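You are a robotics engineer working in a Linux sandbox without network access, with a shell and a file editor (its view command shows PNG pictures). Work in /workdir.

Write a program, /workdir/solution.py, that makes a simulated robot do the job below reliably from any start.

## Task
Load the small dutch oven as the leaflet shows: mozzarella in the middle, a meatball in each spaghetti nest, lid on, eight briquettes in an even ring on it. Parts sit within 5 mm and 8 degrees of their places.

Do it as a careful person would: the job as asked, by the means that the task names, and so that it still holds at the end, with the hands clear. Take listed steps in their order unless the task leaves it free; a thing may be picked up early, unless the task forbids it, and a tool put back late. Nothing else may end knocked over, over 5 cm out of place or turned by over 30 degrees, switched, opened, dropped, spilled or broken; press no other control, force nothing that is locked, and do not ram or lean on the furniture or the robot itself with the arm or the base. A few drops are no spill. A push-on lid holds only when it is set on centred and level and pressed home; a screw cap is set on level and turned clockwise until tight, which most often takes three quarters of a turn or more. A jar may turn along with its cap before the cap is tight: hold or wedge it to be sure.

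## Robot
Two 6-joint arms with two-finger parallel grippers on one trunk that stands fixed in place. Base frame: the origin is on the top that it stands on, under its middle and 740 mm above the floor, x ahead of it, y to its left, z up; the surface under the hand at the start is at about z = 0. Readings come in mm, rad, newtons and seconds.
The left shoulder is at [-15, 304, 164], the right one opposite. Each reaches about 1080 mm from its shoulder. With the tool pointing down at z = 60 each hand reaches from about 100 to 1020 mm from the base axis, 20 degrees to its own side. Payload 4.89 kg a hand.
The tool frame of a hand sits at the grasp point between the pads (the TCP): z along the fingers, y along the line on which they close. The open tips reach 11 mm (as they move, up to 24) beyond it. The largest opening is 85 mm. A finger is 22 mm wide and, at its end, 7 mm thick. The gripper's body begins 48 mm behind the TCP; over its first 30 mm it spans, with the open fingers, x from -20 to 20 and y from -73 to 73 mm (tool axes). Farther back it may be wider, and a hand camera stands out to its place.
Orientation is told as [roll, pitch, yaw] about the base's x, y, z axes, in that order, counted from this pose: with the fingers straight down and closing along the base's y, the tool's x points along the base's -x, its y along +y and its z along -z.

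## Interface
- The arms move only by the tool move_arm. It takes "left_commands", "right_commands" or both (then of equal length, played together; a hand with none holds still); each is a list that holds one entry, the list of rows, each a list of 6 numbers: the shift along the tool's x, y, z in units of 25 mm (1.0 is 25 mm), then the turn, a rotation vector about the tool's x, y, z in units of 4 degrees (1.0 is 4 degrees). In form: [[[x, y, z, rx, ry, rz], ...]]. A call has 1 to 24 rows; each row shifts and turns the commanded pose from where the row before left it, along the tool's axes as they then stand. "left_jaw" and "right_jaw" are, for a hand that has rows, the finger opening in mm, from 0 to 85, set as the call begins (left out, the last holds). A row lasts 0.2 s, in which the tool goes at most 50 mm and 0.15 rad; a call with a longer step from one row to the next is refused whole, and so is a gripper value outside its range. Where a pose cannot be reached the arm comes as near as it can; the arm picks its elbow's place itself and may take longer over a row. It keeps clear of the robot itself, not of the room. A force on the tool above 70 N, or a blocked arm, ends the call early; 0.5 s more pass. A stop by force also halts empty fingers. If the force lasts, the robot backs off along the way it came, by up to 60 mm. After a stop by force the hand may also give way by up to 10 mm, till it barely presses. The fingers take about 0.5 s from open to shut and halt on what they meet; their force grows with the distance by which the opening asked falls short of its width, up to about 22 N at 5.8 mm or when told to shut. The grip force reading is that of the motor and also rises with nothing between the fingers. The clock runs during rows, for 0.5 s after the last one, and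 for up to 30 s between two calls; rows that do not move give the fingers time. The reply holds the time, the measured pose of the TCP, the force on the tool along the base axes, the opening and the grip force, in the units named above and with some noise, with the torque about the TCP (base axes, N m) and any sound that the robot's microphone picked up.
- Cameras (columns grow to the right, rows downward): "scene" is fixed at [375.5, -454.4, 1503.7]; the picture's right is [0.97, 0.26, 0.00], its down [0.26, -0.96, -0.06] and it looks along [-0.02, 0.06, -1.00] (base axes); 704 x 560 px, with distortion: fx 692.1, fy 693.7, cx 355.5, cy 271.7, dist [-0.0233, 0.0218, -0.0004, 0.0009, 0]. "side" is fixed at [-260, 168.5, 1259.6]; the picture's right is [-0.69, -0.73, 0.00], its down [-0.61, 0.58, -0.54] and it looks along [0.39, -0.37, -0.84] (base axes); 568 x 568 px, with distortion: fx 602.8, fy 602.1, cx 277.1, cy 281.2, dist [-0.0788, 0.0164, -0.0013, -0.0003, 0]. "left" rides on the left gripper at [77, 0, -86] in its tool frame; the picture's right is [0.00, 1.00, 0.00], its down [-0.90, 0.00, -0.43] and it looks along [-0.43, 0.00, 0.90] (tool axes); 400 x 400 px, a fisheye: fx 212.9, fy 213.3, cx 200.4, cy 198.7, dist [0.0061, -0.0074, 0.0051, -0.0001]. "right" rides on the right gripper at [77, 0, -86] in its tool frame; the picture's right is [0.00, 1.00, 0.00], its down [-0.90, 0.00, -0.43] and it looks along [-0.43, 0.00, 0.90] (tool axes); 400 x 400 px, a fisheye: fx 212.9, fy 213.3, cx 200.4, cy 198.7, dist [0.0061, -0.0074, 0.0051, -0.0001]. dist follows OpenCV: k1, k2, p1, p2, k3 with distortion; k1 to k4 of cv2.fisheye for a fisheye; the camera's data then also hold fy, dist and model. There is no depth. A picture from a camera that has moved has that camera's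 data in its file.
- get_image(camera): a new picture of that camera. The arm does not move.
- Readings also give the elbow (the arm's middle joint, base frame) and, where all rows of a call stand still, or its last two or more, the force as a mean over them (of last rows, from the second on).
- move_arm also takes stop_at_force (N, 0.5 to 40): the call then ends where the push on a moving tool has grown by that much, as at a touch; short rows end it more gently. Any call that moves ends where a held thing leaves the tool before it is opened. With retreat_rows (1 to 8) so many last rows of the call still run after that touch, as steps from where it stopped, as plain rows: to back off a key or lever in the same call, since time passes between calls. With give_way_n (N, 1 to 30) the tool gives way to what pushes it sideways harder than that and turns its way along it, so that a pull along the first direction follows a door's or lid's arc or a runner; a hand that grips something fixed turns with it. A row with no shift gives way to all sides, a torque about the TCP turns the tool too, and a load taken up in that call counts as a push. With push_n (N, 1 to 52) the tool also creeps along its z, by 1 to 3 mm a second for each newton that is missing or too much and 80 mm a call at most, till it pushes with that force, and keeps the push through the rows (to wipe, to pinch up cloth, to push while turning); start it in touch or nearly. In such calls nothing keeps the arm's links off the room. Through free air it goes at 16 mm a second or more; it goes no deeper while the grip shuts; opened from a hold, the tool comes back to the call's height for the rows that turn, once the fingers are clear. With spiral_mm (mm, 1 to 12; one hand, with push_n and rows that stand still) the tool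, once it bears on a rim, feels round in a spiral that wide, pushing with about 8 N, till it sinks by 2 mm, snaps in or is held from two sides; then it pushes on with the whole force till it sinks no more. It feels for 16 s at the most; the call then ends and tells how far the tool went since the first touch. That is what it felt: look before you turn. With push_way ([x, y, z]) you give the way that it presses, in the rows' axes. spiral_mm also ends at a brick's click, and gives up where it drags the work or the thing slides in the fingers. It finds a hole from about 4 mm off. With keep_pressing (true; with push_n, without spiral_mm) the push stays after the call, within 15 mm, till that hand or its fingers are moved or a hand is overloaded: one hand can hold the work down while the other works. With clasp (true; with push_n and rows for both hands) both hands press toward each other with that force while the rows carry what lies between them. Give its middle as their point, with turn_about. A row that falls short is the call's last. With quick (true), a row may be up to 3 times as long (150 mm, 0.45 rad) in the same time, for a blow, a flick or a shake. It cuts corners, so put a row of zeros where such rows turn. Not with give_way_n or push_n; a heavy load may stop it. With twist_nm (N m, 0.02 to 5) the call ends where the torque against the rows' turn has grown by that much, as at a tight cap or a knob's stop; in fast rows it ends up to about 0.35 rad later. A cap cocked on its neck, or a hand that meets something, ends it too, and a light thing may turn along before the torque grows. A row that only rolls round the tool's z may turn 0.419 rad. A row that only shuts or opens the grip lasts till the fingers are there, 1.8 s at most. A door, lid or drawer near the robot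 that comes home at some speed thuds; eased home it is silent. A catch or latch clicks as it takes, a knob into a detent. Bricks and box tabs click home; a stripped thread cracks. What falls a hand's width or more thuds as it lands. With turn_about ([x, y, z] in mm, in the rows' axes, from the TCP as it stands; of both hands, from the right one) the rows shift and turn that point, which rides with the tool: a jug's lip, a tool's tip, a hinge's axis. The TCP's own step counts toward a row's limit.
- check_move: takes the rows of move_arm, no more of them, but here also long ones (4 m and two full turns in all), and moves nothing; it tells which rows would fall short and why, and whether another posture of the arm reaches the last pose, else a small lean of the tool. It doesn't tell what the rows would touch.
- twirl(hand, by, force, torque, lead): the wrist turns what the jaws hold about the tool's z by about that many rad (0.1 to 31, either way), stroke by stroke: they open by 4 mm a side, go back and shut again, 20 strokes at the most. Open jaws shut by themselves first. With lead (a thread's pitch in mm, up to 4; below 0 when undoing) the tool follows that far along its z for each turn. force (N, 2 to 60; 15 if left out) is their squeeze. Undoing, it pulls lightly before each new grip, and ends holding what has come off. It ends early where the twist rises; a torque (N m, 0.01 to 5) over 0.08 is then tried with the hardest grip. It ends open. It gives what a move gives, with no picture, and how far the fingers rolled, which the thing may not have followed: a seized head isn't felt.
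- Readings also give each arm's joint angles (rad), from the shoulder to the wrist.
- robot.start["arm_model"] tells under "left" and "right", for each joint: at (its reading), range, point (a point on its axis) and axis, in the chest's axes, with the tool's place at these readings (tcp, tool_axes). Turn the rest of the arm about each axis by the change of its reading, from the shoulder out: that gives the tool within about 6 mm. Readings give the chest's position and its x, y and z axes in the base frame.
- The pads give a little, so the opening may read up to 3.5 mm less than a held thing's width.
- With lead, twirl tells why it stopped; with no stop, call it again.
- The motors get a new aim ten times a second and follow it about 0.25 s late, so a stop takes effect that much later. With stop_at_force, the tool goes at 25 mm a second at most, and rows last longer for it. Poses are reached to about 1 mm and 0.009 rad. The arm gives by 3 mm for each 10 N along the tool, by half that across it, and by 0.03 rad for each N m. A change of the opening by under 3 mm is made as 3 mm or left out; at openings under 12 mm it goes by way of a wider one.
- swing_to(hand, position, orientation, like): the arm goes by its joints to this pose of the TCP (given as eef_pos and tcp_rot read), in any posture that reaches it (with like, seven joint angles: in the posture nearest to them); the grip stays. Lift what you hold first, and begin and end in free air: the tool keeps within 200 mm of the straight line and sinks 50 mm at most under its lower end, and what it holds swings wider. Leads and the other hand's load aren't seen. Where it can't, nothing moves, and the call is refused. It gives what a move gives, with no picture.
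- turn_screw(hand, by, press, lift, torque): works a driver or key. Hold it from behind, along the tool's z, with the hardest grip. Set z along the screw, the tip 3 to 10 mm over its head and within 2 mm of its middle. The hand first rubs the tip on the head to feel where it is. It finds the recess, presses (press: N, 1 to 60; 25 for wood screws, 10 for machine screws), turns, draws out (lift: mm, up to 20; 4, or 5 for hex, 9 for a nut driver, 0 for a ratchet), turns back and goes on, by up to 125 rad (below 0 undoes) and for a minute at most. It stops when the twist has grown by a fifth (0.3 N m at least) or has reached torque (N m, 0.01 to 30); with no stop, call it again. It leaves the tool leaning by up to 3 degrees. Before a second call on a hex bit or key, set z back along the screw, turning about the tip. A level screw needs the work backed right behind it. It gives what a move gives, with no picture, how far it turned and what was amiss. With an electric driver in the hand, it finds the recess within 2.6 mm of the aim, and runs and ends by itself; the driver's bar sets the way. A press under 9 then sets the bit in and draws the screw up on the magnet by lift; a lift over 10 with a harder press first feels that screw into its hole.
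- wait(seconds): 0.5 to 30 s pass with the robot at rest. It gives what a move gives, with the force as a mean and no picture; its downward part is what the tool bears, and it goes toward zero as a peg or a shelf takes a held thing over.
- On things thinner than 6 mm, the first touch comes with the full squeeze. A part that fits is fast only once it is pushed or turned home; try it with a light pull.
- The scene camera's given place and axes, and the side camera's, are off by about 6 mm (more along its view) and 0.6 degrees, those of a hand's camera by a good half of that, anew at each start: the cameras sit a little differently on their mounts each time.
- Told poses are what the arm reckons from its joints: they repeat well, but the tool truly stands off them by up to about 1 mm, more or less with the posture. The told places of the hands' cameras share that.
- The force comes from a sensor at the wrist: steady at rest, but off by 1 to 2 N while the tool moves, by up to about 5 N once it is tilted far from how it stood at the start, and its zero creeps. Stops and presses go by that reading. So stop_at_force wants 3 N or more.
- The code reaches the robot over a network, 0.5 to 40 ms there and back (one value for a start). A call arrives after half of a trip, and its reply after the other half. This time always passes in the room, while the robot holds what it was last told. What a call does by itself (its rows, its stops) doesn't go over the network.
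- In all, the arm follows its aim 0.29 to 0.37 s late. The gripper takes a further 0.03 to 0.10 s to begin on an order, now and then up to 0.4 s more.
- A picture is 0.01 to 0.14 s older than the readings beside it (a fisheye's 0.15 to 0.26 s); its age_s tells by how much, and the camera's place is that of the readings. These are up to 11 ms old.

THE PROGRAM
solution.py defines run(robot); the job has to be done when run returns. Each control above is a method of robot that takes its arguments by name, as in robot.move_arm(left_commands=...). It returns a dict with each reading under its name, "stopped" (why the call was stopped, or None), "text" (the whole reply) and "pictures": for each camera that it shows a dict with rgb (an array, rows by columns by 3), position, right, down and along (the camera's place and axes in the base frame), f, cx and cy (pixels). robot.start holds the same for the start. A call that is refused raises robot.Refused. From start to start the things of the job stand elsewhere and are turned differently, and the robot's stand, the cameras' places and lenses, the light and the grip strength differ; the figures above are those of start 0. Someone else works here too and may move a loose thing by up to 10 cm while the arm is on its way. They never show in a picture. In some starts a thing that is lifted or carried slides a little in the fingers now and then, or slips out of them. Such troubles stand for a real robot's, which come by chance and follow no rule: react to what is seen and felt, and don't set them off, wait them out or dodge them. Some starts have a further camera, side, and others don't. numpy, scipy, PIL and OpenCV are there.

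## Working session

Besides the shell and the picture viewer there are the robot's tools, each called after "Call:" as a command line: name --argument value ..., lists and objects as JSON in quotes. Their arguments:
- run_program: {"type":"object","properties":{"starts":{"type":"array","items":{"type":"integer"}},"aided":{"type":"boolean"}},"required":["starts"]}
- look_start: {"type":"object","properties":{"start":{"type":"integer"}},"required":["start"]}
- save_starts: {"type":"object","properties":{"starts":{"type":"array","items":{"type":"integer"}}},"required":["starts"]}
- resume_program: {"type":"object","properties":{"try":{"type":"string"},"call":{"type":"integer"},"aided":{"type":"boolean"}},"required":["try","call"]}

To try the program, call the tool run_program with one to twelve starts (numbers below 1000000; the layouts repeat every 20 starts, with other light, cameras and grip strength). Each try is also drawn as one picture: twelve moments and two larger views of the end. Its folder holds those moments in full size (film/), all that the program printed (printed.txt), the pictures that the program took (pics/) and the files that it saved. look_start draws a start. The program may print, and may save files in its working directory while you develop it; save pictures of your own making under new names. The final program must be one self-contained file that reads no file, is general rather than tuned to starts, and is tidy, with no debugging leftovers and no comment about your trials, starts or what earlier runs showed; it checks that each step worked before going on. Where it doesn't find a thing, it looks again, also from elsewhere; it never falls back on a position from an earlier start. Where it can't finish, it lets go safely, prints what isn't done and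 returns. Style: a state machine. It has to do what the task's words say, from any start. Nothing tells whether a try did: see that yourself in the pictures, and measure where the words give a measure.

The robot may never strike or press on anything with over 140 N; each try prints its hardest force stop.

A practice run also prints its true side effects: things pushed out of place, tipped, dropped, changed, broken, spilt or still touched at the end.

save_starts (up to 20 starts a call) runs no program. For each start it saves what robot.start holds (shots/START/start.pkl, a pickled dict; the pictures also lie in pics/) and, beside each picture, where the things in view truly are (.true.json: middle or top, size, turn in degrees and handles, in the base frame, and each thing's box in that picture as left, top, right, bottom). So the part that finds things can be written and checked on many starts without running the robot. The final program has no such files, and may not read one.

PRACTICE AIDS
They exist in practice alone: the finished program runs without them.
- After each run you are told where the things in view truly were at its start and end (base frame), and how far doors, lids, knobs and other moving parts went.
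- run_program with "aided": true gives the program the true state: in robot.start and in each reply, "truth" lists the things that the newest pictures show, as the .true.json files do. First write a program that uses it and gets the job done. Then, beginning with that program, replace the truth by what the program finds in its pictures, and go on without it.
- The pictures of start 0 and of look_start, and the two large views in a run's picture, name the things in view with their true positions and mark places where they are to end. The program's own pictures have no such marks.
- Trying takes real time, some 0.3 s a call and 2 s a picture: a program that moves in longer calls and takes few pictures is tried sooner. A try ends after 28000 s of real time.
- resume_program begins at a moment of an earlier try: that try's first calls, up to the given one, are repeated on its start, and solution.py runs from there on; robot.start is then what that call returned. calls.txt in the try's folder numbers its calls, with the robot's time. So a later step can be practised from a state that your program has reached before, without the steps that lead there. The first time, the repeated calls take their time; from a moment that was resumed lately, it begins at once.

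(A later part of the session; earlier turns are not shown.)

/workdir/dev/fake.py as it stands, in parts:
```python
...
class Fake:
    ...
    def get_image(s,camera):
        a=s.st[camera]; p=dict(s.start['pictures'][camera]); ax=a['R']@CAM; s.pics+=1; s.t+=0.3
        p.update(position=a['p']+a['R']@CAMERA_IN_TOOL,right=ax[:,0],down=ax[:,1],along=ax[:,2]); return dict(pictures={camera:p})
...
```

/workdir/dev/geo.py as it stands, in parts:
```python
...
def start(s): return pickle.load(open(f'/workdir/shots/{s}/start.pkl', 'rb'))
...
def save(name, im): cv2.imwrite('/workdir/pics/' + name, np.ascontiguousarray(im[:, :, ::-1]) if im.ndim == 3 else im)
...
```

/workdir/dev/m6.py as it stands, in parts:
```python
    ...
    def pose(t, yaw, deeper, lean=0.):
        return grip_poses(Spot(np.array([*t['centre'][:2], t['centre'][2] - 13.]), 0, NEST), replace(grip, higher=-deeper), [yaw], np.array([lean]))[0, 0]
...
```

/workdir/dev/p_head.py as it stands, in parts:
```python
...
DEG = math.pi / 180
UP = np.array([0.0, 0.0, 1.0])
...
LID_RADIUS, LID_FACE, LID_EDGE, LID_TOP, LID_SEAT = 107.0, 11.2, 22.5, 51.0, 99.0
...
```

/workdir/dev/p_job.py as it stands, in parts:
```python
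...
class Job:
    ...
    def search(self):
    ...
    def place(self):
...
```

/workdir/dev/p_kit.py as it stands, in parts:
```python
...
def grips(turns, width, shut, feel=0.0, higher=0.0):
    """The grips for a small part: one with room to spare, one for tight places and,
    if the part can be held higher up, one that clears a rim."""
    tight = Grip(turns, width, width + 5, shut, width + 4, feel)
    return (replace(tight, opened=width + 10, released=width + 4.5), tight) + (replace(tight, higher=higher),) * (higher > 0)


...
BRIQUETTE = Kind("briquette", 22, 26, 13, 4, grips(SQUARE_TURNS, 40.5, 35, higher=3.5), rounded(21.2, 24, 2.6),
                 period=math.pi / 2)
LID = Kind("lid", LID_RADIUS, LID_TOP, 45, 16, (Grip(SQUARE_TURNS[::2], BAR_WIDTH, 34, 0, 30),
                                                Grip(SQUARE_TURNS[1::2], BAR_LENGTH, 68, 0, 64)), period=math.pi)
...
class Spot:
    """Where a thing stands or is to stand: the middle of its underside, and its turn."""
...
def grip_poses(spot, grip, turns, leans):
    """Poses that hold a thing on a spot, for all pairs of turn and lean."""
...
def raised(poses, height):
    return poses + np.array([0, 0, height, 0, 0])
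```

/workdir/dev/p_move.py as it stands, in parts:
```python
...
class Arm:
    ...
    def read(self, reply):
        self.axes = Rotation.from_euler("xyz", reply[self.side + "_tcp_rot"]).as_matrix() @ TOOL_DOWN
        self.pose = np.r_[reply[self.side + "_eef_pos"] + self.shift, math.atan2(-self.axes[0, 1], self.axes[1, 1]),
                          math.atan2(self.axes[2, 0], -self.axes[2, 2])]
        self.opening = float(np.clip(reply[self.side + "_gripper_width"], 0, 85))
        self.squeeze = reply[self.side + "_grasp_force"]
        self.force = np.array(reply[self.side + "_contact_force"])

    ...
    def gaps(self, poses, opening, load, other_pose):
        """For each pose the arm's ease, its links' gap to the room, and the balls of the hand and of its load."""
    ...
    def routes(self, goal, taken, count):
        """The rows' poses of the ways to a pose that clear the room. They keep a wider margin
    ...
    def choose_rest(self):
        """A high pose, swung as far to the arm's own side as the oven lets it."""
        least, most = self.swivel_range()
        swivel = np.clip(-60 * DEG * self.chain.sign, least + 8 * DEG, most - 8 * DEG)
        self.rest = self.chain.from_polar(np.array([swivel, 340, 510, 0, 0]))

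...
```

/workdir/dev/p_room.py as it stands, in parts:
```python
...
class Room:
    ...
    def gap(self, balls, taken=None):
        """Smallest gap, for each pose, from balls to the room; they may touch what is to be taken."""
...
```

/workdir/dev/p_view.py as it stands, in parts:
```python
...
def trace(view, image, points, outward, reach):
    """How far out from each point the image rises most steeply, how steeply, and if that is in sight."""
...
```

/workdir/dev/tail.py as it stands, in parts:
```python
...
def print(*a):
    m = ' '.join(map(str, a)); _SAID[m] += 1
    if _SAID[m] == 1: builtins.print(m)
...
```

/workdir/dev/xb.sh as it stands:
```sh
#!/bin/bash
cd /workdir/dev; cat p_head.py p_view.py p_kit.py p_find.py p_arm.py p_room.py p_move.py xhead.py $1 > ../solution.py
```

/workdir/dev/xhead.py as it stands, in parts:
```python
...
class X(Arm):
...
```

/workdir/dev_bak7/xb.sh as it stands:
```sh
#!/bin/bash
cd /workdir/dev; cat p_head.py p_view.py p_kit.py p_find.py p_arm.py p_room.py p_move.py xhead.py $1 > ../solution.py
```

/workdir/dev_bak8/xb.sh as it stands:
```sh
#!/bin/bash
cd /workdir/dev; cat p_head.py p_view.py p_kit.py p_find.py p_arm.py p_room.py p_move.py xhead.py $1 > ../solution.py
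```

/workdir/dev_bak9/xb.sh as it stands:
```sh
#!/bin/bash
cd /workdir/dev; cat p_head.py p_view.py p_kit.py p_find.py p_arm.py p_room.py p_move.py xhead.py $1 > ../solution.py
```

View /workdir/runs/046_start125/film.png

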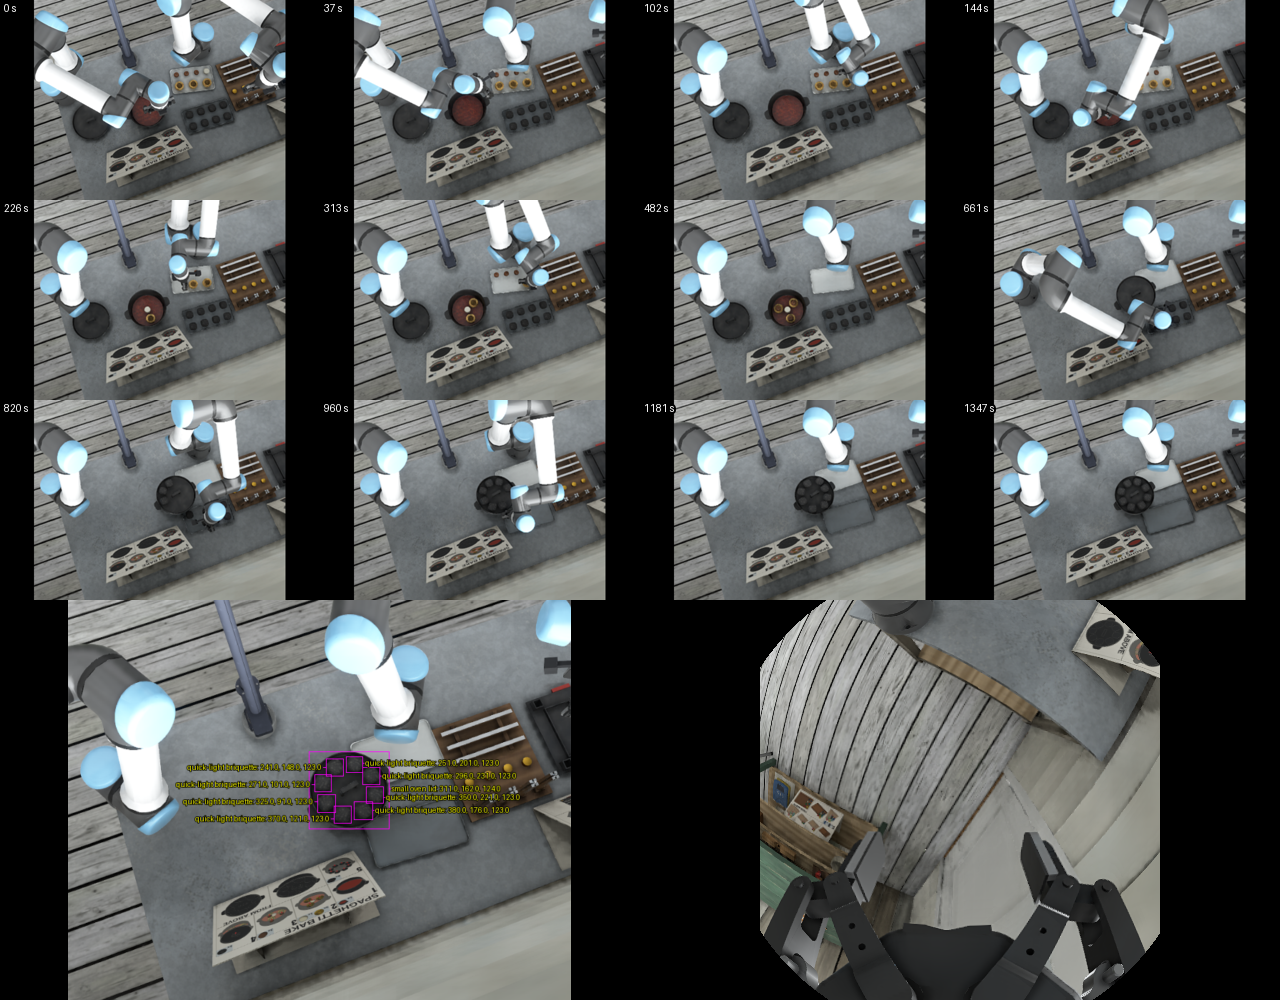

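```bash
cd /workdir/runs/046_start125; ls pics | sed -n '42,60p' | tr '\n' ' '; sed -n 300,308p calls.txt; sed -n 342,348p calls.txt; sed -n 371,377p calls.txt; grep -n -B12 -A25 "passed its limit" trace.txt | cut -c1-200 | head -70; cat /workdir/dev/fake.py
```

```text
105_left.png 109_left.json 109_left.png 113_left.json 113_left.png 147_left.json 147_left.png 160_left.json 160_left.png 163_left.json 163_left.png 168_left.json 168_left.png 211_left.json 211_left.png 223_left.json 223_left.png 226_left.json 226_left.png 300 495.7 s move_arm
301 498.4 s move_arm
302 500.1 s move_arm
303 501.8 s move_arm
304 501.8 s check_move
305 506.7 s move_arm
306 506.7 s get_image
307 508.0 s wait
308 509.9 s move_arm
342 570.0 s move_arm
343 571.6 s move_arm
344 571.8 s check_move
345 577.3 s move_arm
346 580.8 s move_arm
347 580.9 s get_image
348 582.0 s wait
371 631.1 s move_arm
372 632.8 s move_arm
373 632.8 s check_move
374 638.3 s move_arm
375 640.4 s move_arm
376 640.4 s get_image
377 643.0 s move_arm
513-      briq off goal [0.8 2.1 0. ] -0 q1.00 err [-0.4  1.5  0.2] y-0 
514-      briq off goal [-0.4  0.2  0. ] -0 q1.00 err [-0.4  0.1  0.2] y-0 
515-      briq off goal [-0.3 -0.6  0. ] 0 q1.00 err [-0.5  0.5  0.2] y0 
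516-      briq off goal [ 1.1 -0.5  0. ] -0 q1.00 err [ 0.6 -0.5  0.2] y1 
517-      briq off goal [ 2.2 -0.1  0. ] 1 q1.00 err [0.6 0.5 0.2] y1 
518-      briq off goal [ 0.  -0.8  0. ] 1 q1.00 err [0.6 0.5 0.2] y1 
519-      briq off goal [ 0.6 -0.3  0. ] 1 q1.00 err [-0.1 -0.4  0.2] y1 
520-APPROACH t=947 call=545 left briquette
521-    pic 87 call 548 left [467.4 254.5  95.9] [45.1 13. ]
522-   thing [428.2 215.2   4. ] q1.00 err [0.2 0.2 0. ] y-1
523-PICK t=950 call=548 left briquette
524-      549 jaw 45.50 [467.3 254.3  95.9] F [ 0.5  1.7 -0.4] w 45.9 g 0.1  
525:      551 rows 18 [434.8 214.3 139.2] F [-0.2  1.6  4.1] w 45.9 g 0.4 stopped in row 16 (left hand): the force on the tool passed its limit  
526:   SNAG stopped in row 16 (left hand): the force on the tool passed its limit at 70 N (the readings are from after the stop); the commanded pose is now the measured one
527-   thing [428.2 215.2   4. ] q1.00 err [0.2 0.2 0. ] y-1
528-RECOVER t=956 call=551 left briquette
529-      553 jaw 50.90 [434.9 214.4 139.1] F [0.  1.  0.5] w 51.3 g 0.1  
530-INSPECT t=964 call=555 left briquette
531-    pic 88 call 558 left [273.6 128.1 223.3] [-135.2   13. ]
532-    pic 89 call 561 left [325.3 179.4 197.7] [-119.9   13.2]
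533-   oven [312.9 167.8   0. ] 10.0 shift [0.  0.2] done 15 cpu 1.4
534-      lid off goal [-1.1  2.6  0. ] 0 q1.00 err [-0.3  0.4  0. ] y0 
535-      briq off goal [1.9 0.9 0. ] -0 q1.00 err [0.4 1.4 0.2] y-0 
536-      briq off goal [0.6 2.1 0. ] -0 q1.00 err [-0.4  1.4  0.2] y-0 
537-      briq off goal [-0.5 -0.2  0. ] 1 q1.00 err [-0.6  0.8  0.2] y1 
538-      briq off goal [0.4 0.3 0. ] 0 q1.00 err [-0.3 -0.   0.2] y0 
539-      briq off goal [-0.4  0.7  0. ] -0 q1.00 err [-0.3  0.4  0.2] y-0 
540-      briq off goal [ 0.  -0.2  0. ] 0 q1.00 err [0.7 0.  0.2] y0 
541-      briq off goal [ 1.1 -0.5  0. ] -0 q1.00 err [ 0.7 -0.6  0.2] y1 
542-APPROACH t=972 call=561 left briquette
543-    pic 90 call 568 right [467.6 175.   94.9] [-44.8  12.7]
544-   thing [428.5 215.4   4. ] q1.00 err [0.5 0.4 0. ] y-0
545-PICK t=990 call=568 right briquette
546-      569 jaw 50.50 [467.4 175.2  95.1] F [-0.6  1.2  1.8] w 50.8 g 0.1  
547-    pic 91 call 572 right [434.8 214.7  69.5] [-8.  20.9]
548-      573 rows 4 [434.6 215.1  56.7] F [-0.9  1.4  1.9] w 50.8 g 0.0  
549-      574 rows 10 [435.1 214.9  34. ] F [-0.8  1.8  1.7] w 50.8 g 0.1  
550-      575 jaw 35.00 [435.1 214.9  34. ] F [-0.8  1.6  1.8] w 40.8 g 18.1  
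551-   thing [428.6 215.5   4.2] q1.00 err [0.6 0.5 0.2] y-0
"""offline kinematic run of the job with truth perception"""
import sys, time, io, contextlib, traceback
import lib
from lib import *
G=vars(lib)
np.set_printoptions(precision=0,suppress=True,linewidth=200)
RM=pickle.load(open('/workdir/dev/rooms.pkl','rb')); KN={k.name:k for k in (MOZZARELLA,NEST,MEATBALL,BRIQUETTE,LID)}
TILT=math.atan2(.43,.9); CAM=np.array([[0,-math.cos(TILT),-math.sin(TILT)],[1,0,0],[0,-math.sin(TILT),math.cos(TILT)]])
class Refused(Exception): pass
class Fake:
    Refused=Refused
    def __init__(s,lay,trouble=0,seed=0):
        s.start=start(lay%20); o,lp,ly,T=RM[lay%20]; s.rng=np.random.default_rng(seed+lay); s.trouble=trouble
        s.w=Room(Spot(o.copy()),Spot(lp,ly),[Spot(p.copy(),y,KN[k]) for p,y,k in T])
        s.st={k:dict(p=np.array(s.start[k+'_eef_pos'],float),R=Rotation.from_euler('xyz',s.start[k+'_tcp_rot']).as_matrix()@TOOL_DOWN,w=85.,held=None) for k in('left','right')}
        s.t=0; s.calls=0; s.pics=0; s.events=[]; s.moved=False
    def reply(s,stopped=None):
        r=dict(stopped=stopped,text='',time_s=s.t); s.calls+=1
        for k,a in s.st.items():
            r[k+'_eef_pos']=a['p'].copy(); r[k+'_tcp_rot']=Rotation.from_matrix(a['R']@TOOL_DOWN).as_euler('xyz'); r[k+'_gripper_width']=a['w']; r[k+'_grasp_force']=10. if a['held'] else 0.; r[k+'_contact_force']=[0,0,0]; r[k+'_torque']=[0,0,0]
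        return r
    def wait(s,seconds): s.t+=seconds; return s.reply()
    def check_move(s,**k): return dict(text='fine')
    def settle(s,t):
        if t.kind is LID: t.place=at_height(t.place,(LID_SEAT if apart(t.place,s.w.oven.place)<3.2 else LID_SEAT+4) if apart(t.place,s.w.oven.place)<100 else 0)
        else: t.place=s.w.stand(t.kind,t.place).place
        s.w.things.append(t)
    def clear(s,t,p): return apart(p,s.w.oven.place)>t.kind.radius+RIM_RADIUS+8 and all(apart(p,o.place)>t.kind.radius+o.kind.radius+2 for o in s.w.things if o is not t) and all(apart(p,s.start['arm_model'][k]['point'][0][:2]@np.array(s.start['chest axes'])[:2]+s.start['chest position'])>t.kind.radius+85 for k in s.st) and (p-s.w.leaflet.place)[0]<-t.kind.radius+(0 if abs((p-s.w.leaflet.place)[1])<210+t.kind.radius else 120) and p[0]>80+t.kind.radius/2
    def move_arm(s,**k):
        side='left' if 'left_commands' in k else 'right'; a=s.st[side]; rows=k[side+'_commands'][0]; s.t+=0.5
        assert len(rows)<=24
        if side+'_jaw' in k:
            ask=k[side+'_jaw']
            if a['held'] and ask>a['w']: s.settle(a['held'][0]); a['held']=None
            if not a['held']:
                tip=a['p']+a['R'][:,2]*12; near=[t for t in s.w.things if length(t.place+UP*t.kind.grip_z-tip)<18 and not (t.kind in FOOD and s.w.covered())]
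                near.sort(key=lambda t:length(t.place+UP*t.kind.grip_z-tip))
                a['w'],old=ask,a['w']
                if near and ask<old:
                    t=near[0]; wd=t.kind.grips[0].width if t.kind is not LID or abs(a['R'][:,1]@heading(np.array(t.yaw)))<.5 else BAR_LENGTH
                    if ask<wd:
                        a['w']=wd; s.w.things.remove(t); a['held']=(t,(t.place+UP*t.kind.grip_z-a['p'])@a['R'],t.yaw-math.atan2(-a['R'][0,1],a['R'][1,1]))
                        s.drop=s.t+s.rng.uniform(1,6) if s.rng.random()<s.trouble else 1e9
        for r in rows:
            r=np.array(r); assert length(r[:3])*25<=50.01 and length(r[3:])*4*DEG<=0.1501,('row too long',r)
            a['p']=a['p']+a['R']@r[:3]*25; a['R']=a['R']@Rotation.from_rotvec(r[3:]*4*DEG).as_matrix(); s.t+=0.2
            if a['held']:
                t,off,dy=a['held']; t.place=a['p']+a['R']@off-UP*t.kind.grip_z; t.yaw=dy+math.atan2(-a['R'][0,1],a['R'][1,1])
                if 'stop_at_force' in k and t.place[2]<0: return s.reply('as was asked')
                if s.t>s.drop and 'stop_at_force' not in k:
                    for _ in range(200):
                        p=t.place+np.r_[s.rng.normal(0,8+_,2),0]
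                        if s.clear(t,p) or apart(p,s.w.oven.place)<(90-t.kind.radius if t.kind is not LID else 30): break
                    t.place=p; t.yaw+=s.rng.normal(0,.3); s.settle(t); a['held']=None; a['w']-=3; s.events.append('drop %s %s'%(t.kind.name,t.place)); return s.reply('the held thing left the tool')
            elif a['w']<1 and (lid:=s.w.lid()):
                tip=a['p']+a['R'][:,2]*tip_reach(0); d=apart(tip,lid.place)
                if tip[2]<lid.place[2]+LID_EDGE+2 and 84<d<105: lid.place=lid.place+at_height(tip-lid.place,0)/d*(d-84)
        if s.trouble and not a['held'] and len(rows)>8 and s.rng.random()<s.trouble/8:
            ts=[t for t in s.w.things if not s.w.on_oven(t)]
            if ts:
                t=min(ts,key=lambda t:apart(t.place,a['p']))
                for _ in range(50):
                    p=t.place+heading(np.array(s.rng.uniform(0,7)))*s.rng.uniform(40,100)
                    if s.clear(t,p): t.place=p; s.events.append('moved %s %s'%(t.kind.name,p)); break
        return s.reply()
    def get_image(s,camera):
        a=s.st[camera]; p=dict(s.start['pictures'][camera]); ax=a['R']@CAM; s.pics+=1; s.t+=0.3
        p.update(position=a['p']+a['R']@CAMERA_IN_TOOL,right=ax[:,0],down=ax[:,1],along=ax[:,2]); return dict(pictures={camera:p})
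    def visible(s,v,t):
        if not v.sees(t.middle) or length(v.place-t.middle)>520: return False
        share=(v.place[2]-RIM_Z)/(v.place[2]-t.middle[2]); through=apart(v.place+(t.middle-v.place)*share,s.w.oven.place)<RIM_RADIUS
        return t.place[2]>50 or (not through if s.w.covered() or not s.w.on_oven(t) else through)
    def noisy(s,t): return replace(t,place=t.place+np.r_[s.rng.normal(0,.4,2),0],yaw=t.yaw+s.rng.normal(0,.01))
def patch(F):
    w=F.w; allthings=lambda:w.things+[a['held'][0] for a in F.st.values() if a['held']]
    G['find_oven']=lambda views:w.oven.place.copy(); G['find_leaflet']=lambda v,o:w.leaflet; G['find_ears']=lambda v,c:0.
    def fit_rings(views,rings,rough,free=None,calibrate=False):
        if rings is G['OVEN_RINGS']: p=None if w.covered() else w.oven.place
        else: p=w.lid() and w.lid().place
        return (p.copy(),np.eye(3),np.zeros(6)) if p is not None and length(p-rough)<16 else None
    G['fit_rings']=fit_rings
    G['spot_lids']=lambda v,c,r:[at_height(t.place,c[2]) for t in w.things if t.kind is LID and F.visible(v,t) and apart(t.place,c)<r and abs(t.place[2]-c[2])<30]
    G['fit_lid']=lambda vs,rough,*a,**k:next((F.noisy(t) for t in allthings() if t.kind is LID and length(t.place-rough)<16),None)
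    G['spot_parts']=lambda v,k,c,r:[replace(t) for t in w.things if t.kind is k and F.visible(v,t) and apart(t.place,c)<r and abs(t.place[2]-c[2])<15]
    G['fit_part']=lambda vs,rough,*a,**k:next((replace(F.noisy(t),brim=rough.brim) for t in allthings() if t.kind is rough.kind and length(t.place-rough.place)<8),None)
    Mottling.learn=lambda s,v,spot:None
    Mottling.find=lambda s,v,c,r:[F.noisy(t) for t in w.things if t.kind is BRIQUETTE and F.visible(v,t) and apart(t.place,c)<r and t.place[2]>50]
def go(lay,verbose=False,trouble=0,seed=0):
    F=Fake(lay,trouble,seed); patch(F); job=Job(F); out=io.StringIO(); t0=time.time(); n=[0]
    for st in State:
        if st is not State.END:
            def g(f=getattr(job,st.name.lower()),st=st):
                n[0]+=1
                if verbose: print(st.name,job.arm.side[0],job.step,job.goal and job.goal.kind.name,job.arm.pose[:3],job.arm.pose[3:]/DEG,*F.events); F.events.clear()
                return f()
            setattr(job,st.name.lower(),g)
    with contextlib.redirect_stdout(sys.stdout if verbose else out):
        try: job.run()
        except Exception: print(traceback.format_exc())
    w=F.w; ok=0
    for kind,r,turn in PLAN:
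        t=w.nearest(kind,w.oven.place+heading(np.array(turn))*r,4.5); ok+=t is not None
    lines=Counter(out.getvalue().strip().split('\n'))
    print(lay,'OK ' if ok==16 else 'BAD %d'%ok,'t=%d calls=%d pics=%d states=%d cpu=%d'%(F.t,F.calls,F.pics,n[0],time.time()-t0),'ev',len(F.events),'|'.join('%dx %s'%(c,l) for l,c in lines.items() if 'is loaded' not in l)[:420],flush=True)
    return job,F
if __name__=='__main__':
    a=sys.argv[1:]; v='-v' in a; a=[x for x in a if x!='-v']; tr=0
    if a[0]=='-t': tr=float(a[1]); a=a[2:]
    for lay in a: go(int(lay),v,tr)
```

```bash
cd /workdir/dev; cat > t80.py <<'E'
import sys; from fake import *
np.set_printoptions(precision=1,suppress=True,linewidth=200)
F=Fake(5); job=Job(F); room=job.room; room.oven=Spot(np.array([325.5,.6,0]),0.); room.leaflet=F.w.leaflet
room.things=[t for t in F.w.things if t.kind is BRIQUETTE]; room.ground=[[325,0,130],[267,-320,119],[60,-420,150],[60,420,150]]+[[*t.place[:2],34] for t in F.w.things]
a=job.arm
for x in (a,a.other): x.choose_rest(); x.pose=x.rest
a.pose=np.array([267.6,-316.5,85.,93.4*DEG,21.1*DEG]); a.load=LID; a.opening=14
goal=Spot(room.oven.place+UP*LID_SEAT,90*DEG,LID); puts=grip_poses(goal,LID.grips[0],LID.grips[0].turns,np.array([21*DEG]))[:,0]
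for p in puts:
    path=next(a.routes(raised(p,50),None,0),None); print('goal',p[:3],p[3:]/DEG, None if path is None else len(path)+1)
    if path is not None:
        c=a.gaps(path,14,LID,a.other.pose)
        for q,g in zip(path,room.gap(c[3])): print('  ',q[:3],q[3:]/DEG,'gap %.0f'%g)
E
python t80.py; python - <<'E'
from PIL import Image
import glob
d='/workdir/runs/046_start125/pics/'
fs=[glob.glob(d+'%03d_*.png'%n)[0] for n in (306,311,347,353,376)]
im=Image.new('RGB',(1200,800))
for i,f in enumerate(fs): im.paste(Image.open(f),(400*(i%3),400*(i//3)))
im.save('/tmp/v.png')
E
```

```text
goal [325.5   3.6 151.7] [90. 21.] 21
   [ 267.6 -316.5   85. ] [93.4 21.1] gap 31
   [ 267.6 -316.5   99.2] [93.4 21.1] gap 45
   [ 267.6 -316.5  127.5] [93.4 21.1] gap 74
   [ 267.6 -316.5  155.8] [93.4 21.1] gap 89
   [ 267.6 -316.5  170. ] [93.4 21.1] gap 93
   [ 274.1 -309.1  171.1] [93.3 21.1] gap 85
   [ 286.5 -293.3  173.4] [93.  21.1] gap 71
   [ 297.8 -275.9  175.7] [92.8 21.1] gap 56
   [ 308.  -257.2  177.9] [92.5 21.1] gap 42
   [ 317.  -237.2  180.2] [92.3 21.1] gap 32
   [ 324.7 -215.9  182.5] [92.1 21.1] gap 28
   [ 330.9 -193.4  184.7] [91.8 21.1] gap 27
   [ 335.7 -169.8  187. ] [91.6 21. ] gap 29
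   [ 339.  -145.3  189.3] [91.3 21. ] gap 32
   [ 340.5 -119.8  191.5] [91.1 21. ] gap 33
   [340.4 -93.4 193.8] [90.8 21. ] gap 36
   [338.5 -66.4 196.1] [90.6 21. ] gap 38
   [334.7 -38.8 198.3] [90.4 21. ] gap 40
   [329.1 -10.6 200.6] [90.1 21. ] gap 43
   [325.5   3.6 201.7] [90. 21.] gap 44
goal [325.5  -2.4 151.7] [270.  21.] 33
   [ 267.6 -316.5   85. ] [93.4 21.1] gap 31
   [ 267.6 -316.5   99.2] [93.4 21.1] gap 45
   [ 267.6 -316.5  127.5] [93.4 21.1] gap 74
   [ 267.6 -316.5  155.8] [93.4 21.1] gap 89
   [ 267.6 -316.5  170. ] [93.4 21.1] gap 93
   [ 264.  -314.6  170.6] [89.9 21.1] gap 92
   [ 256.8 -309.8  171.8] [82.8 21.1] gap 90
   [ 249.7 -303.5  173.1] [75.8 21.1] gap 87
   [ 242.9 -295.9  174.3] [68.7 21.1] gap 83
   [ 236.4 -286.9  175.5] [61.7 21.1] gap 79
   [ 230.5 -276.6  176.7] [54.6 21.1] gap 72
   [ 225.3 -265.1  177.9] [47.5 21.1] gap 66
   [ 220.9 -252.6  179.2] [40.5 21.1] gap 60
   [ 217.5 -239.1  180.4] [33.4 21.1] gap 55
   [ 215.  -224.8  181.6] [26.4 21.1] gap 47
   [ 213.6 -209.8  182.8] [19.3 21.1] gap 41
   [ 213.4 -194.3  184. ] [12.3 21.1] gap 35
   [ 214.4 -178.4  185.3] [ 5.2 21.1] gap 30
   [ 216.5 -162.2  186.5] [-1.8 21. ] gap 28
   [ 219.9 -146.   187.7] [-8.9 21. ] gap 30
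   [ 224.5 -129.9  188.9] [-15.9  21. ] gap 31
   [ 230.3 -114.1  190.1] [-23.  21.] gap 32
   [237.2 -98.7 191.4] [-30.  21.] gap 33
   [245.1 -83.9 192.6] [-37.1  21. ] gap 35
   [253.9 -69.8 193.8] [-44.1  21. ] gap 36
   [263.5 -56.5 195. ] [-51.2  21. ] gap 37
   [273.9 -44.2 196.2] [-58.3  21. ] gap 38
   [284.8 -32.9 197.5] [-65.3  21. ] gap 39
   [296.2 -22.7 198.7] [-72.4  21. ] gap 41
   [307.9 -13.6 199.9] [-79.4  21. ] gap 42
   [319.6  -5.8 201.1] [-86.5  21. ] gap 43
   [325.5  -2.4 201.7] [-90.  21.] gap 44Traceback (most recent call last):
  File "<stdin>", line 4, in <module>
IndexError: list index out of range
```

View /tmp/v.png

```text
The path /tmp/v.png does not exist. Please provide a valid path.
```

```bash
cd /workdir/runs/046_start125; ls pics | grep png | sort -n | awk -F_ '$1>280 && $1<380' | tr '\n' ' '; python - <<'E'
from PIL import Image
import glob,os
d='/workdir/runs/046_start125/pics/'
fs=sorted(glob.glob(d+'*.png'),key=lambda f:int(os.path.basename(f).split('_')[0]))
fs=[f for f in fs if not os.path.basename(f).startswith('000')]
print(len(fs))
im=Image.new('RGB',(1200,800))
for i,n in enumerate((43,44,45,52,53,57)): im.paste(Image.open(fs[n]),(400*(i%3),400*(i//3)))
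im.save('/tmp/v.png')
E
```

```text
283_left.png 286_left.png 290_left.png 298_left.png 307_left.png 310_left.png 314_left.png 322_left.png 330_left.png 337_right.png 341_right.png 348_right.png 354_right.png 362_right.png 365_right.png 370_right.png 373_right.png 376_right.png 379_right.png 132
```

View /tmp/v.png

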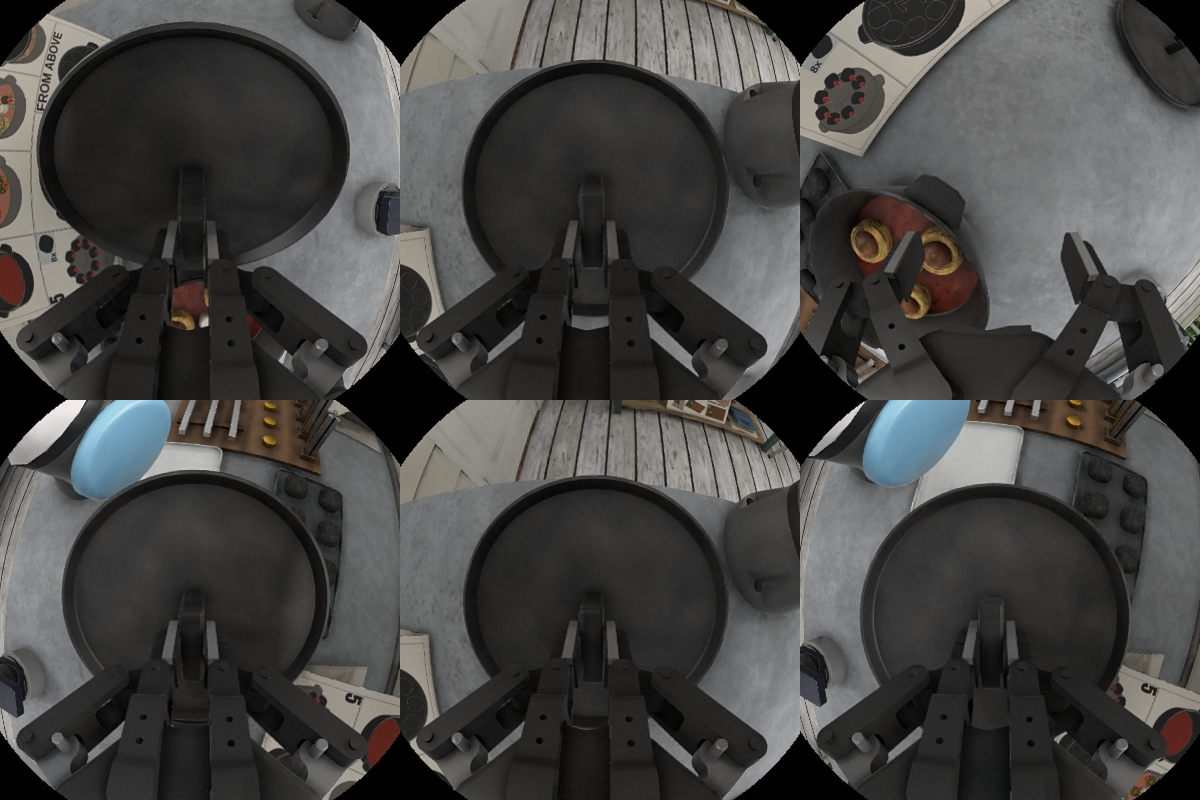

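```bash
cd /workdir/runs; python - <<'E'
import glob,re,os
rows=[]
for d in sorted(glob.glob('0*_start*')):
    f=d+'/trace.txt'
    if not os.path.exists(f): continue
    T=open(f).read().split('\n'); st=None
    for i,l in enumerate(T):
        if l[:1].isupper(): st=l; si=i
        if st and st.startswith('PLACE') and st.endswith('lid'):
            if 'lid fit' in l:
                m=re.search(r'\[\(\[(.*?)\], (\d+), (\S+)\)\]',l); pic=[x for x in T[si:i] if ' pic ' in x]
                rows.append((d,int(m.group(2)) if m else None,pic[-1].split('call')[1] if pic else '',m and m.group(1)))
            if 'left the tool' in l: rows.append((d,'LEFT',l[:90],''))
        if st and st.startswith('PICK') and st.endswith('lid') and 'left the tool' in l: rows.append((d,'LEFTP',l[:90],''))
print(len(rows))
for r in rows:
    if r[1] not in (0,1,None): print(r)
from collections import Counter; print(Counter(r[1] for r in rows))
E
for s in 116 119; do echo == $s; grep -n -B22 -A22 "no longer" 046_start$s/trace.txt | grep -v "jaw\|off goal" | cut -c1-170; done
```

```text
102
('012_start17', 20, ' 272 right [ 191.  -799.3   85.4] [-18.7  48.4]', '175.0, -794.0, 56.0')
('012_start17', 'LEFT', '      297 rows 23 [ 210.7 -805.   159.3] F [-0.7  0.1 -0.1] w 0.0 g 24.7 stopped in row 4 ', '')
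('012_start17', 'LEFT', '   SNAG stopped in row 4 (right hand): the held thing left the tool; the commanded pose is', '')
('025_start45', 'LEFT', '      242 rows 21 [ 280.1 -301.7  172. ] F [0.4 0.4 0. ] w 0.0 g 23.1 stopped in row 6 (ri', '')
('025_start45', 'LEFT', '   SNAG stopped in row 6 (right hand): the held thing left the tool; the commanded pose is', '')
('046_start125', 45, ' 306 right [329.4   2.  209.3] [90.  21.8]', '330.0, -21.0, 184.0')
('046_start125', 23, ' 347 right [315.6 164.6 199.5] [-80.2  27.6]', '314.0, 175.0, 165.0')
Counter({0: 75, 1: 20, 'LEFT': 4, 20: 1, 45: 1, 23: 1})
== 116
53-INSPECT t=138 call=74 right mozzarella
54-    pic 16 call 77 right [ 277.4 -171.6  147.5] [150.2  13.1]
55-   oven [ 326.2 -199.7    0. ] -0.1 shift [0.4 0.2] done 1 cpu 0.6
57-APPROACH t=141 call=77 right nest
58-    pic 17 call 80 right [164.5  16.4  95.9] [179.7  13.1]
59-   thing [220.2  16.8   4. ] q1.00 err [1.2 0.8 0. ]
60-PICK t=146 call=80 right nest
62-    pic 18 call 84 right [221.7  16.1  68.1] [135.2  -7.2]
63-      85 rows 4 [221.4  16.   55.1] F [ 0.7 -0.3  0.2] w 63.3 g 0.0  
64-      86 rows 10 [220.9  15.1  33.9] F [0.9 0.1 0.8] w 63.3 g 0.0  
67-        mean squeeze 1.13 w 53.9
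68-        mean squeeze 0.97 w 53.5
69-   thing [220.2  16.8   3.3] q1.00 err [ 1.2  0.8 -0.7]
70-PLACE t=168 call=95 right nest
71-    pic 19 call 99 right [ 376.  -200.9  158.4] [-0.1 -7. ]
72-   in hand [161.1 208.  107.1] tilt 0 
73-        mean squeeze 0.00 w 53.2
74:   SNAG the nest is no longer in the hand
75-RECOVER t=178 call=102 right nest
76-        mean squeeze 0.03 w 53.2
78-    pic 20 call 112 right [ 431.3 -200.9  229.2] [-0.  12.7]
79-   known {'briq': 8, 'meat': 4, 'nest': 3, 'lid': 1, 'mozz': 1}
80-INSPECT t=190 call=112 right nest
81-    pic 21 call 115 right [ 381.5 -199.7  147.6] [-0.  13.2]
82-    pic 22 call 118 right [ 330.7 -172.9  120.5] [150.2  12.9]
83-   oven [ 325.8 -200.2    0. ] -0.1 shift [0.4 0.2] done 1 cpu 1.0
85-APPROACH t=199 call=118 right nest
86-    pic 23 call 121 right [178.4  23.4  95.5] [164.9  12.9]
87-   thing [232.6   8.6   4. ] q1.00 err [1.6 0.6 0. ]
88-PICK t=205 call=121 right nest
90-    pic 24 call 125 right [232.6   8.6  67.9] [120.    0.3]
91-      126 rows 4 [232.3   8.4  53.5] F [0.5 0.8 0. ] w 63.3 g 0.0  
92-      127 rows 10 [232.5   7.8  31.8] F [ 0.4  0.5 -0.3] w 63.3 g 0.0  
95-        mean squeeze 0.17 w 53.2
== 119
164-APPROACH t=362 call=235 left nest
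165-    pic 22 call 238 left [253.3 231.8  97.2] [-89.7  13.1]
166-   thing [254.7 288.1   4. ] q1.00 err [-0.3  0.1  0. ]
167-PICK t=367 call=238 left nest
169-    pic 23 call 242 left [258.  286.9  69.6] [-30.2  14.2]
170-      243 rows 4 [257.5 286.   56.2] F [-0.2 -0.6  0.2] w 62.9 g 0.0  
171-      244 rows 10 [258.3 286.8  34.1] F [-0.4 -1.2  0.3] w 62.9 g 0.0  
174-        mean squeeze 0.07 w 54.0
177-        mean squeeze 1.27 w 53.2
178-        mean squeeze 1.40 w 53.2
179-   thing [254.7 288.1   3.7] q1.00 err [-0.3  0.1 -0.3]
180-PLACE t=395 call=258 left nest
181-    pic 24 call 262 left [ 300.8 -142.9  158.1] [60.4 13.9]
182-   in hand [-99.5 -44.8  72.8] tilt 0 
183-        mean squeeze 0.07 w 52.8
184:   SNAG the nest is no longer in the hand
185-RECOVER t=405 call=265 left nest
186-        mean squeeze 0.13 w 52.8
188-    pic 25 call 275 left [328.4 -95.5 228.7] [59.8 13.2]
189-   known {'briq': 8, 'meat': 3, 'lid': 1, 'mozz': 1, 'nest': 3}
190-INSPECT t=416 call=275 left nest
191-    pic 26 call 278 left [352.1 -50.9 148.1] [59.8 12.8]
192-    pic 27 call 281 left [ 347.5 -173.3  120.1] [-29.8  12.8]
193-   oven [324.3 -99.9   0. ] 0.2 shift [-0.4  0. ] done 3 cpu 0.9
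197-APPROACH t=425 call=281 left nest
198-    pic 28 call 284 left [357.7 130.8  95.2] [-0.1 13.1]
199-   thing [302.1 127.1   4. ] q1.00 err [-0.9  0.1  3. ] TILT11
200-PICK t=431 call=284 left nest
202-    pic 29 call 288 left [300.5 127.4  69.8] [-14.8  -7.1]
203-      289 rows 3 [300.9 127.6  59.3] F [-0.4 -1.2 -0.1] w 62.9 g 0.1  
204-      290 rows 10 [300.9 127.4  39.2] F [-0.2 -1.2  0.1] w 62.9 g 0.0  
```

```bash
cd /workdir/dev; python t71.py nest ../runs/046_start* | cut -c1-120; python t71.py mozz ../runs/046_start* | cut -c1-120; python score.py ../runs/046_start*
```

```text
046_116   LOST   lean  -7 ask 53.4 under 0.0 after 0.97 g  | 1.1
046_118   ok     lean   7 ask 51.5 under 0.2 after 1.13 g 1.4,1.6 | 0.2 0.0 0.3 0.1 0.0 1.1 0.5 1.1
046_119   ok     lean   0 ask 50.7 under 0.3 after 1.1 g 1.2,1.2 | 0.1 0.0 0.1 0.1 0.8 0.6 0.4 1.1
046_122   ok     lean   0 ask 51.4 under 0.0 after 0.7 g 0.9,1.3 | 0.0 0.0 0.1 0.1 0.1 1.1
046_125   ok     lean  14 ask 52.2 under 0.0 after 1.07 g 1.3,1.3 | 0.1 0.1 0.2 1.1
046_125   ok     lean  14 ask 53.4 under 0.0 after 1.07 g 1.5,0.6 | 1.1
046_120   ok     lean  -7 ask 51.1 under 2.3 after 1.07 g 1.1,0.8 | 0.0 0.1 0.3 0.0 0.0 0.8 0.1 1.2
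046_121   ok     lean  -0 ask 52.6 under 0.8 after 0.9 g 0.9,0.7 | 0.6 0.4 0.1 1.1 0.5 1.2
046_122   ok     lean   0 ask 52.7 under 0.7 after 0.7 g 1.1,1.3 | 0.5 0.3 0.3 0.1 1.2
046_123   ok     lean  14 ask 52.2 under 0.0 after 1.37 g 1.2,1.1 | 0.0 0.0 0.1 1.2
046_118   ok     lean  -0 ask 51.5 under 0.7 after 0.67 g 1.6,1.2 | 0.0 0.1 0.1 0.5 0.0 1.0 0.4 1.2
046_120   ok     lean  14 ask 52.7 under 0.7 after 1.2 g 0.9,1.3 | 1.0 0.2 1.0 1.0 1.2
046_126   ok     lean  -7 ask 51.0 under 0.0 after 1.17 g 1.0,1.4 | 0.1 0.1 0.1 0.1 0.1 0.1 1.2
046_121   ok     lean  -7 ask 50.6 under 0.8 after 0.9 g 0.6,1.4 | 0.1 0.0 0.5 0.5 0.0 1.0 0.3 1.2
046_125   ok     lean  14 ask 52.3 under 1.1 after 1.03 g 1.0,1.5 | 0.4 0.3 0.1 0.1 1.1 1.2
046_117   ok     lean  20 ask 52.6 under 0.0 after 1.13 g 1.0,1.3 | 0.0 0.1 1.3
046_119   LOST   lean  14 ask 53.0 under 0.0 after 1.4 g  | 0.1 1.3
046_115   ok     lean  21 ask 53.0 under 0.0 after 1.07 g 1.5,1.4 | 0.0 1.3
046_119   ok     lean  -7 ask 51.9 under 0.3 after 1.43 g 1.0,1.0 | 0.0 0.2 0.1 1.1 0.8 0.8 1.3
046_115   ok     lean  14 ask 53.0 under 0.0 after 1.1 g 1.0,1.1 | 0.1 1.3
046_116   ok     lean   0 ask 52.3 under 0.3 after 1.2 g 0.9,1.2 | 0.2 0.1 1.0 0.5 0.3 1.3
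046_118   ok     lean  14 ask 52.4 under 0.6 after 1.23 g 1.6,1.5 | 0.1 1.0 0.0 1.1 1.3
046_120   ok     lean   7 ask 52.1 under 0.9 after 1.03 g 1.0,0.6 | 0.1 0.4 0.1 0.1 1.3
046_121   ok     lean   0 ask 50.8 under 0.2 after 1.3 g 0.9,1.1 | 0.0 0.0 0.2 0.1 0.0 0.7 0.4 1.4
046_115   ok     lean  14 ask 52.5 under 0.9 after 1.5 g 1.6,1.5 | 1.0 0.2 0.1 1.4
046_116   ok     lean -14 ask 52.9 under 0.5 after 0.97 g 1.1,1.4 | 0.8 0.2 1.4
046_123   ok     lean  -0 ask 51.3 under 0.9 after 1.1 g 1.4,0.6 | 0.0 0.1 0.1 0.4 0.1 0.0 1.4
046_116   ok     lean   0 ask 52.3 under 0.2 after 1.57 g 1.7,1.2 | 0.3 0.1 0.0 1.0 0.8 1.5
046_119   ok     lean   7 ask 50.7 under 0.3 after 1.1 g 1.1,1.4 | 0.0 0.1 0.1 0.0 0.9 0.6 0.6 1.5
046_123   ok     lean -14 ask 52.8 under 0.6 after 1.2 g 1.8,1.1 | 0.6 0.4 0.0 1.5
046_117   ok     lean  14 ask 50.2 under 1.2 after 1.07 g 0.1,0.7 | 0.0 0.3 0.1 0.0 0.9 0.6 0.3 1.6
046_124   ok     lean  21 ask 52.6 under 0.0 after 1.17 g 1.5,1.2 | 0.0 0.1 1.6
046_124   ok     lean   0 ask 50.7 under 0.7 after 1.03 g 0.9,1.7 | 0.0 0.1 0.0 0.5 0.7 0.3 0.0 1.6
046_124   ok     lean  14 ask 50.7 under 0.3 after 1.23 g 1.7,1.6 | 0.1 0.1 0.1 0.1 0.7 0.4 0.8 1.7
046_126   ok     lean -14 ask 50.2 under 1.4 after 1.37 g 1.6,1.7 | 0.1 0.0 0.4 0.3 0.4 0.3 0.8 1.7
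046_126   LEFT   lean   7 ask 50.0 under 0.5 after 1.73 g 1.5,1.7 | 0.2 0.1 0.8 0.8 0.4 0.3 0.6 1.7
046_122   ok     lean  21 ask 48.7 under 1.5 after 1.27 g 2.1,2.2 | 0.1 0.8 0.3 0.2 0.2 0.7 0.2 1.9
046_117   ok     lean   7 ask 50.1 under 0.9 after 1.57 g 1.7,1.9 | 0.0 0.4 0.3 0.4 0.2 1.1 0.5 2.0
046_116   ok     lean -14 ask 35.0 under 0.0 after 1.0 g 1.3,1.1 | 1.2
046_119   ok     lean  21 ask 34.9 under 0.1 after 1.3 g 1.4,1.3 | 0.7 0.9 1.2
046_121   ok     lean  -7 ask 35.0 under 0.0 after 1.13 g 1.4,0.8 | 1.0 1.2
046_126   ok     lean   7 ask 34.8 under 0.2 after 1.43 g 1.5,1.0 | 0.8 0.1 1.4
046_120   ok     lean   7 ask 34.8 under 0.2 after 1.4 g 1.6,1.6 | 0.6 0.3 1.0 0.3 1.4
046_122   ok     lean   7 ask 34.5 under 0.5 after 1.33 g 0.8,1.5 | 0.3 0.4 0.0 1.1 1.0 0.8 1.5
046_118   ok     lean  14 ask 34.9 under 0.1 after 1.1 g 2.0,1.5 | 0.6 1.1 0.6 1.5
046_117   ok     lean   7 ask 34.9 under 0.1 after 1.4 g 1.5,1.5 | 0.8 0.9 1.6
046_125   ok     lean  28 ask 35.0 under 0.0 after 1.83 g 1.9,1.8 | 0.4 1.8
046_123   ok     lean   7 ask 34.9 under 0.1 after 1.63 g 1.5,2.3 | 0.8 0.7 1.8
046_115   ok     lean  28 ask 34.9 under 0.1 after 1.97 g 2.1,1.5 | 0.8 0.8 2.0
046_124   ok     lean  28 ask 34.8 under 0.2 after 1.97 g 1.5,1.9 | 0.7 0.2 2.1
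046_start115 | 1.0 | 1.0 1.3 0.7 | 2.1 1.3 0.3 | 0.0 | 0.8 1.0 2.4 2.2 2.0 2.1 1.6 2.1 | tilt [0, 0, 0]
046_start116 | 2.0 | 2.9 1.7 2.2 | 0.7 0.3 3.2 | 2.2 | 1.5 1.6 1.3 0.7 1.5 0.3 2.0 1.6 | tilt [1, 0, 0]
046_start117 | 1.4 | 2.5 0.7 0.9 | 2.4 1.9 0.7 | 1.0 | 0.7 0.7 1.6 0.7 0.6 2.1 1.2 0.7 | tilt [0, 0, 0]
046_start118 | 1.0 | 1.0 1.9 1.3 | 1.6 0.3 0.3 | 0.0 | 1.6 1.0 2.4 2.5 1.7 1.0 0.3 0.7 | tilt [0, 0, 0]
046_start119 | 0.0 | 1.0 0.3 1.3 | 0.3 0.3 0.3 | 1.0 | 2.0 1.0 1.6 0.8 0.7 0.7 1.7 0.8 | tilt [0, 0, 0]
046_start120 | 0.0 | 2.6 1.2 1.3 | 2.1 0.9 1.3 | 0.0 | 0.6 3.1 0.3 0.7 0.7 1.2 1.2 0.7 | tilt [0, 0, 0]
046_start121 | 1.0 | 1.0 1.2 1.3 | 1.0 2.2 2.3 | 0.0 | 1.5 1.3 1.0 1.5 1.7 2.1 0.7 2.6 | tilt [0, 0, 0]
046_start122 | 0.0 | 0.7 0.3 2.5 | 1.2 0.7 2.3 | 1.0 | 0.7 0.7 1.0 0.8 2.9 1.0 0.3 0.7 | tilt [0, 0, 0]
046_start123 | 1.0 | 0.7 1.2 1.5 | 2.0 2.1 0.3 | 2.2 | 1.6 2.6 1.6 1.7 0.6 1.2 1.0 0.7 | tilt [0, 0, 0]
046_start124 | 0.0 | 2.4 1.2 1.1 | 0.3 1.5 0.9 | 2.2 | 0.8 2.0 2.0 0.6 2.1 1.0 1.0 1.5 | tilt [0, 0, 0]
046_start125 | 1.0 | 0.7 0.9 1.3 | 1.0 2.5 2.3 | -- | -- -- -- -- -- -- -- -- | tilt [0, 0, 0]
046_start126 | 0.0 | 0.7 0.7 2.6 | 0.7 1.9 1.2 | 0.0 | 0.7 0.7 1.6 1.7 0.8 1.0 1.0 0.6 | tilt [0, 0, 0]
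meatball off nominal [1.2 2.3 2.5 3.2] off nest [1.4 2.2 2.2 3.2]
```

```bash
cd /workdir/dev; cat > m8.py <<'E'
def run(robot):
    a = X(robot, 'left')
    print(a.pose[:3], a.pose[3:] / DEG, robot.start['text'][:900])
    for c in ('left', 'scene', 'side'):
        try: robot.get_image(camera=c)
        except Exception as e: print(e)
E
./xb.sh m8.py
```

```text
(no output)
```

Call:
resume_program --try "046_start125" --call 551 --aided true

```text
start 125: the program ran to its end; ended at 958 s after 4 calls; force stops 1, the hardest at 70 N; side effects: small lid is still touched; picture: runs/047_start125/film.png
truly, at the start (base frame, mm): small oven lid middle [268.0, -320.0, 26.0], turned -87.0 degrees; mozzarella piece middle [220.0, 406.0, 15.0], turned 77.0 degrees; spaghetti nest middle [286.0, 382.0, 17.0], turned -103.0 degrees; frozen meatball middle [206.0, 347.0, 18.0], turned -103.0 degrees; spaghetti nest middle [267.0, 302.0, 17.0], turned -33.0 degrees; frozen meatball middle [192.0, 289.0, 18.0], turned -3.0 degrees; spaghetti nest middle [249.0, 222.0, 17.0], turned 37.0 degrees; frozen meatball middle [179.0, 230.0, 18.0], turned 97.0 degrees; quick-light briquette middle [441.0, 418.0, 17.0], turned -93.0 degrees; quick-light briquette middle [437.0, 351.0, 17.0], turned -88.0 degrees; quick-light briquette middle [432.0, 283.0, 17.0], turned -95.0 degrees; quick-light briquette middle [428.0, 215.0, 17.0], turned -98.0 degrees; quick-light briquette middle [509.0, 414.0, 17.0], turned -100.0 degrees; quick-light briquette middle [505.0, 346.0, 17.0], turned -100.0 degrees; quick-light briquette middle [500.0, 278.0, 17.0], turned -95.0 degrees; quick-light briquette middle [496.0, 211.0, 17.0], turned -100.0 degrees
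truly, at the end (base frame, mm): small oven lid middle [312.0, 170.0, 124.0], turned 100.0 degrees; quick-light briquette middle [301.0, 240.0, 123.0], turned -80.0 degrees; quick-light briquette middle [242.0, 157.0, 123.0], turned -80.0 degrees; quick-light briquette middle [272.0, 111.0, 123.0], turned 55.0 degrees; quick-light briquette middle [428.0, 215.0, 17.0], turned -98.0 degrees; quick-light briquette middle [384.0, 181.0, 123.0], turned 10.0 degrees; quick-light briquette middle [370.0, 128.0, 123.0], turned -125.0 degrees; quick-light briquette middle [254.0, 209.0, 123.0], turned -125.0 degrees; quick-light briquette middle [325.0, 99.0, 123.0], turned 9.0 degrees; small dutch oven middle [313.0, 167.0, 53.0], turned -80.0 degrees; briquette tray middle [469.0, 315.0, 6.0], turned -94.0 degrees; enamel tray middle [232.0, 351.0, 6.0], turned -90.0 degrees; grooved post middle [467.0, 512.0, 74.0], turned -90.0 degrees; recipe leaflet middle [559.0, -81.0, 133.0], turned -88.0 degrees; post cap middle [390.0, 513.0, 18.0], turned 90.0 degrees; grooved post middle [468.0, 574.0, 74.0], turned -90.0 degrees
[434.8 214.5 139. ] [-9.1 21.6] time_s: 956.4
left_eef_pos: [434.7, 214.4, 139.1]
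left_tcp_rot: [-0.009, 0.375, -0.162]
left_contact_force: [-0.2, 1.6, 4.1]
left_torque: [-0.22, 0.09, -0.01]
left_gripper_width: 45.9
left_grasp_force: 0.5
left_joint angles: [0.175, 0.129, 0.0, 1.932, 1.686, 1.557, 0.012]
left_elbow: [112.8, 404.2, 585.9]
right_eef_pos: [346.3, -646.6, 433.4]
right_tcp_rot: [0.003, -0.003, -1.049]
right_contact_force: [0.0, 1.7, 0.6]
right_torque: [-0.24, -0.02, -0.02]
right_gripper_width: 84.8
right_grasp_force: 0.1
right_joint angles: [-1.047, -0.33, 0.0, 1.62, 1.293, 1.567, 0.002]
right_elbow: [-3.0, -297.2, 566.0]
left joints allow a turn about the tool's z of: [2.967, -2.967]
chest position: [-0.1, 0.1, 164.1]
chest axes: [[1.0, 0.0, 0.0], [0.0, 1.0, 0.0], [0.0, 0.0, 1.0]]
stops so far: 1, the hardest at 70 N
stopped in row 16 (left hand): the force on the tool passed its limit at 70 N (the readings
```

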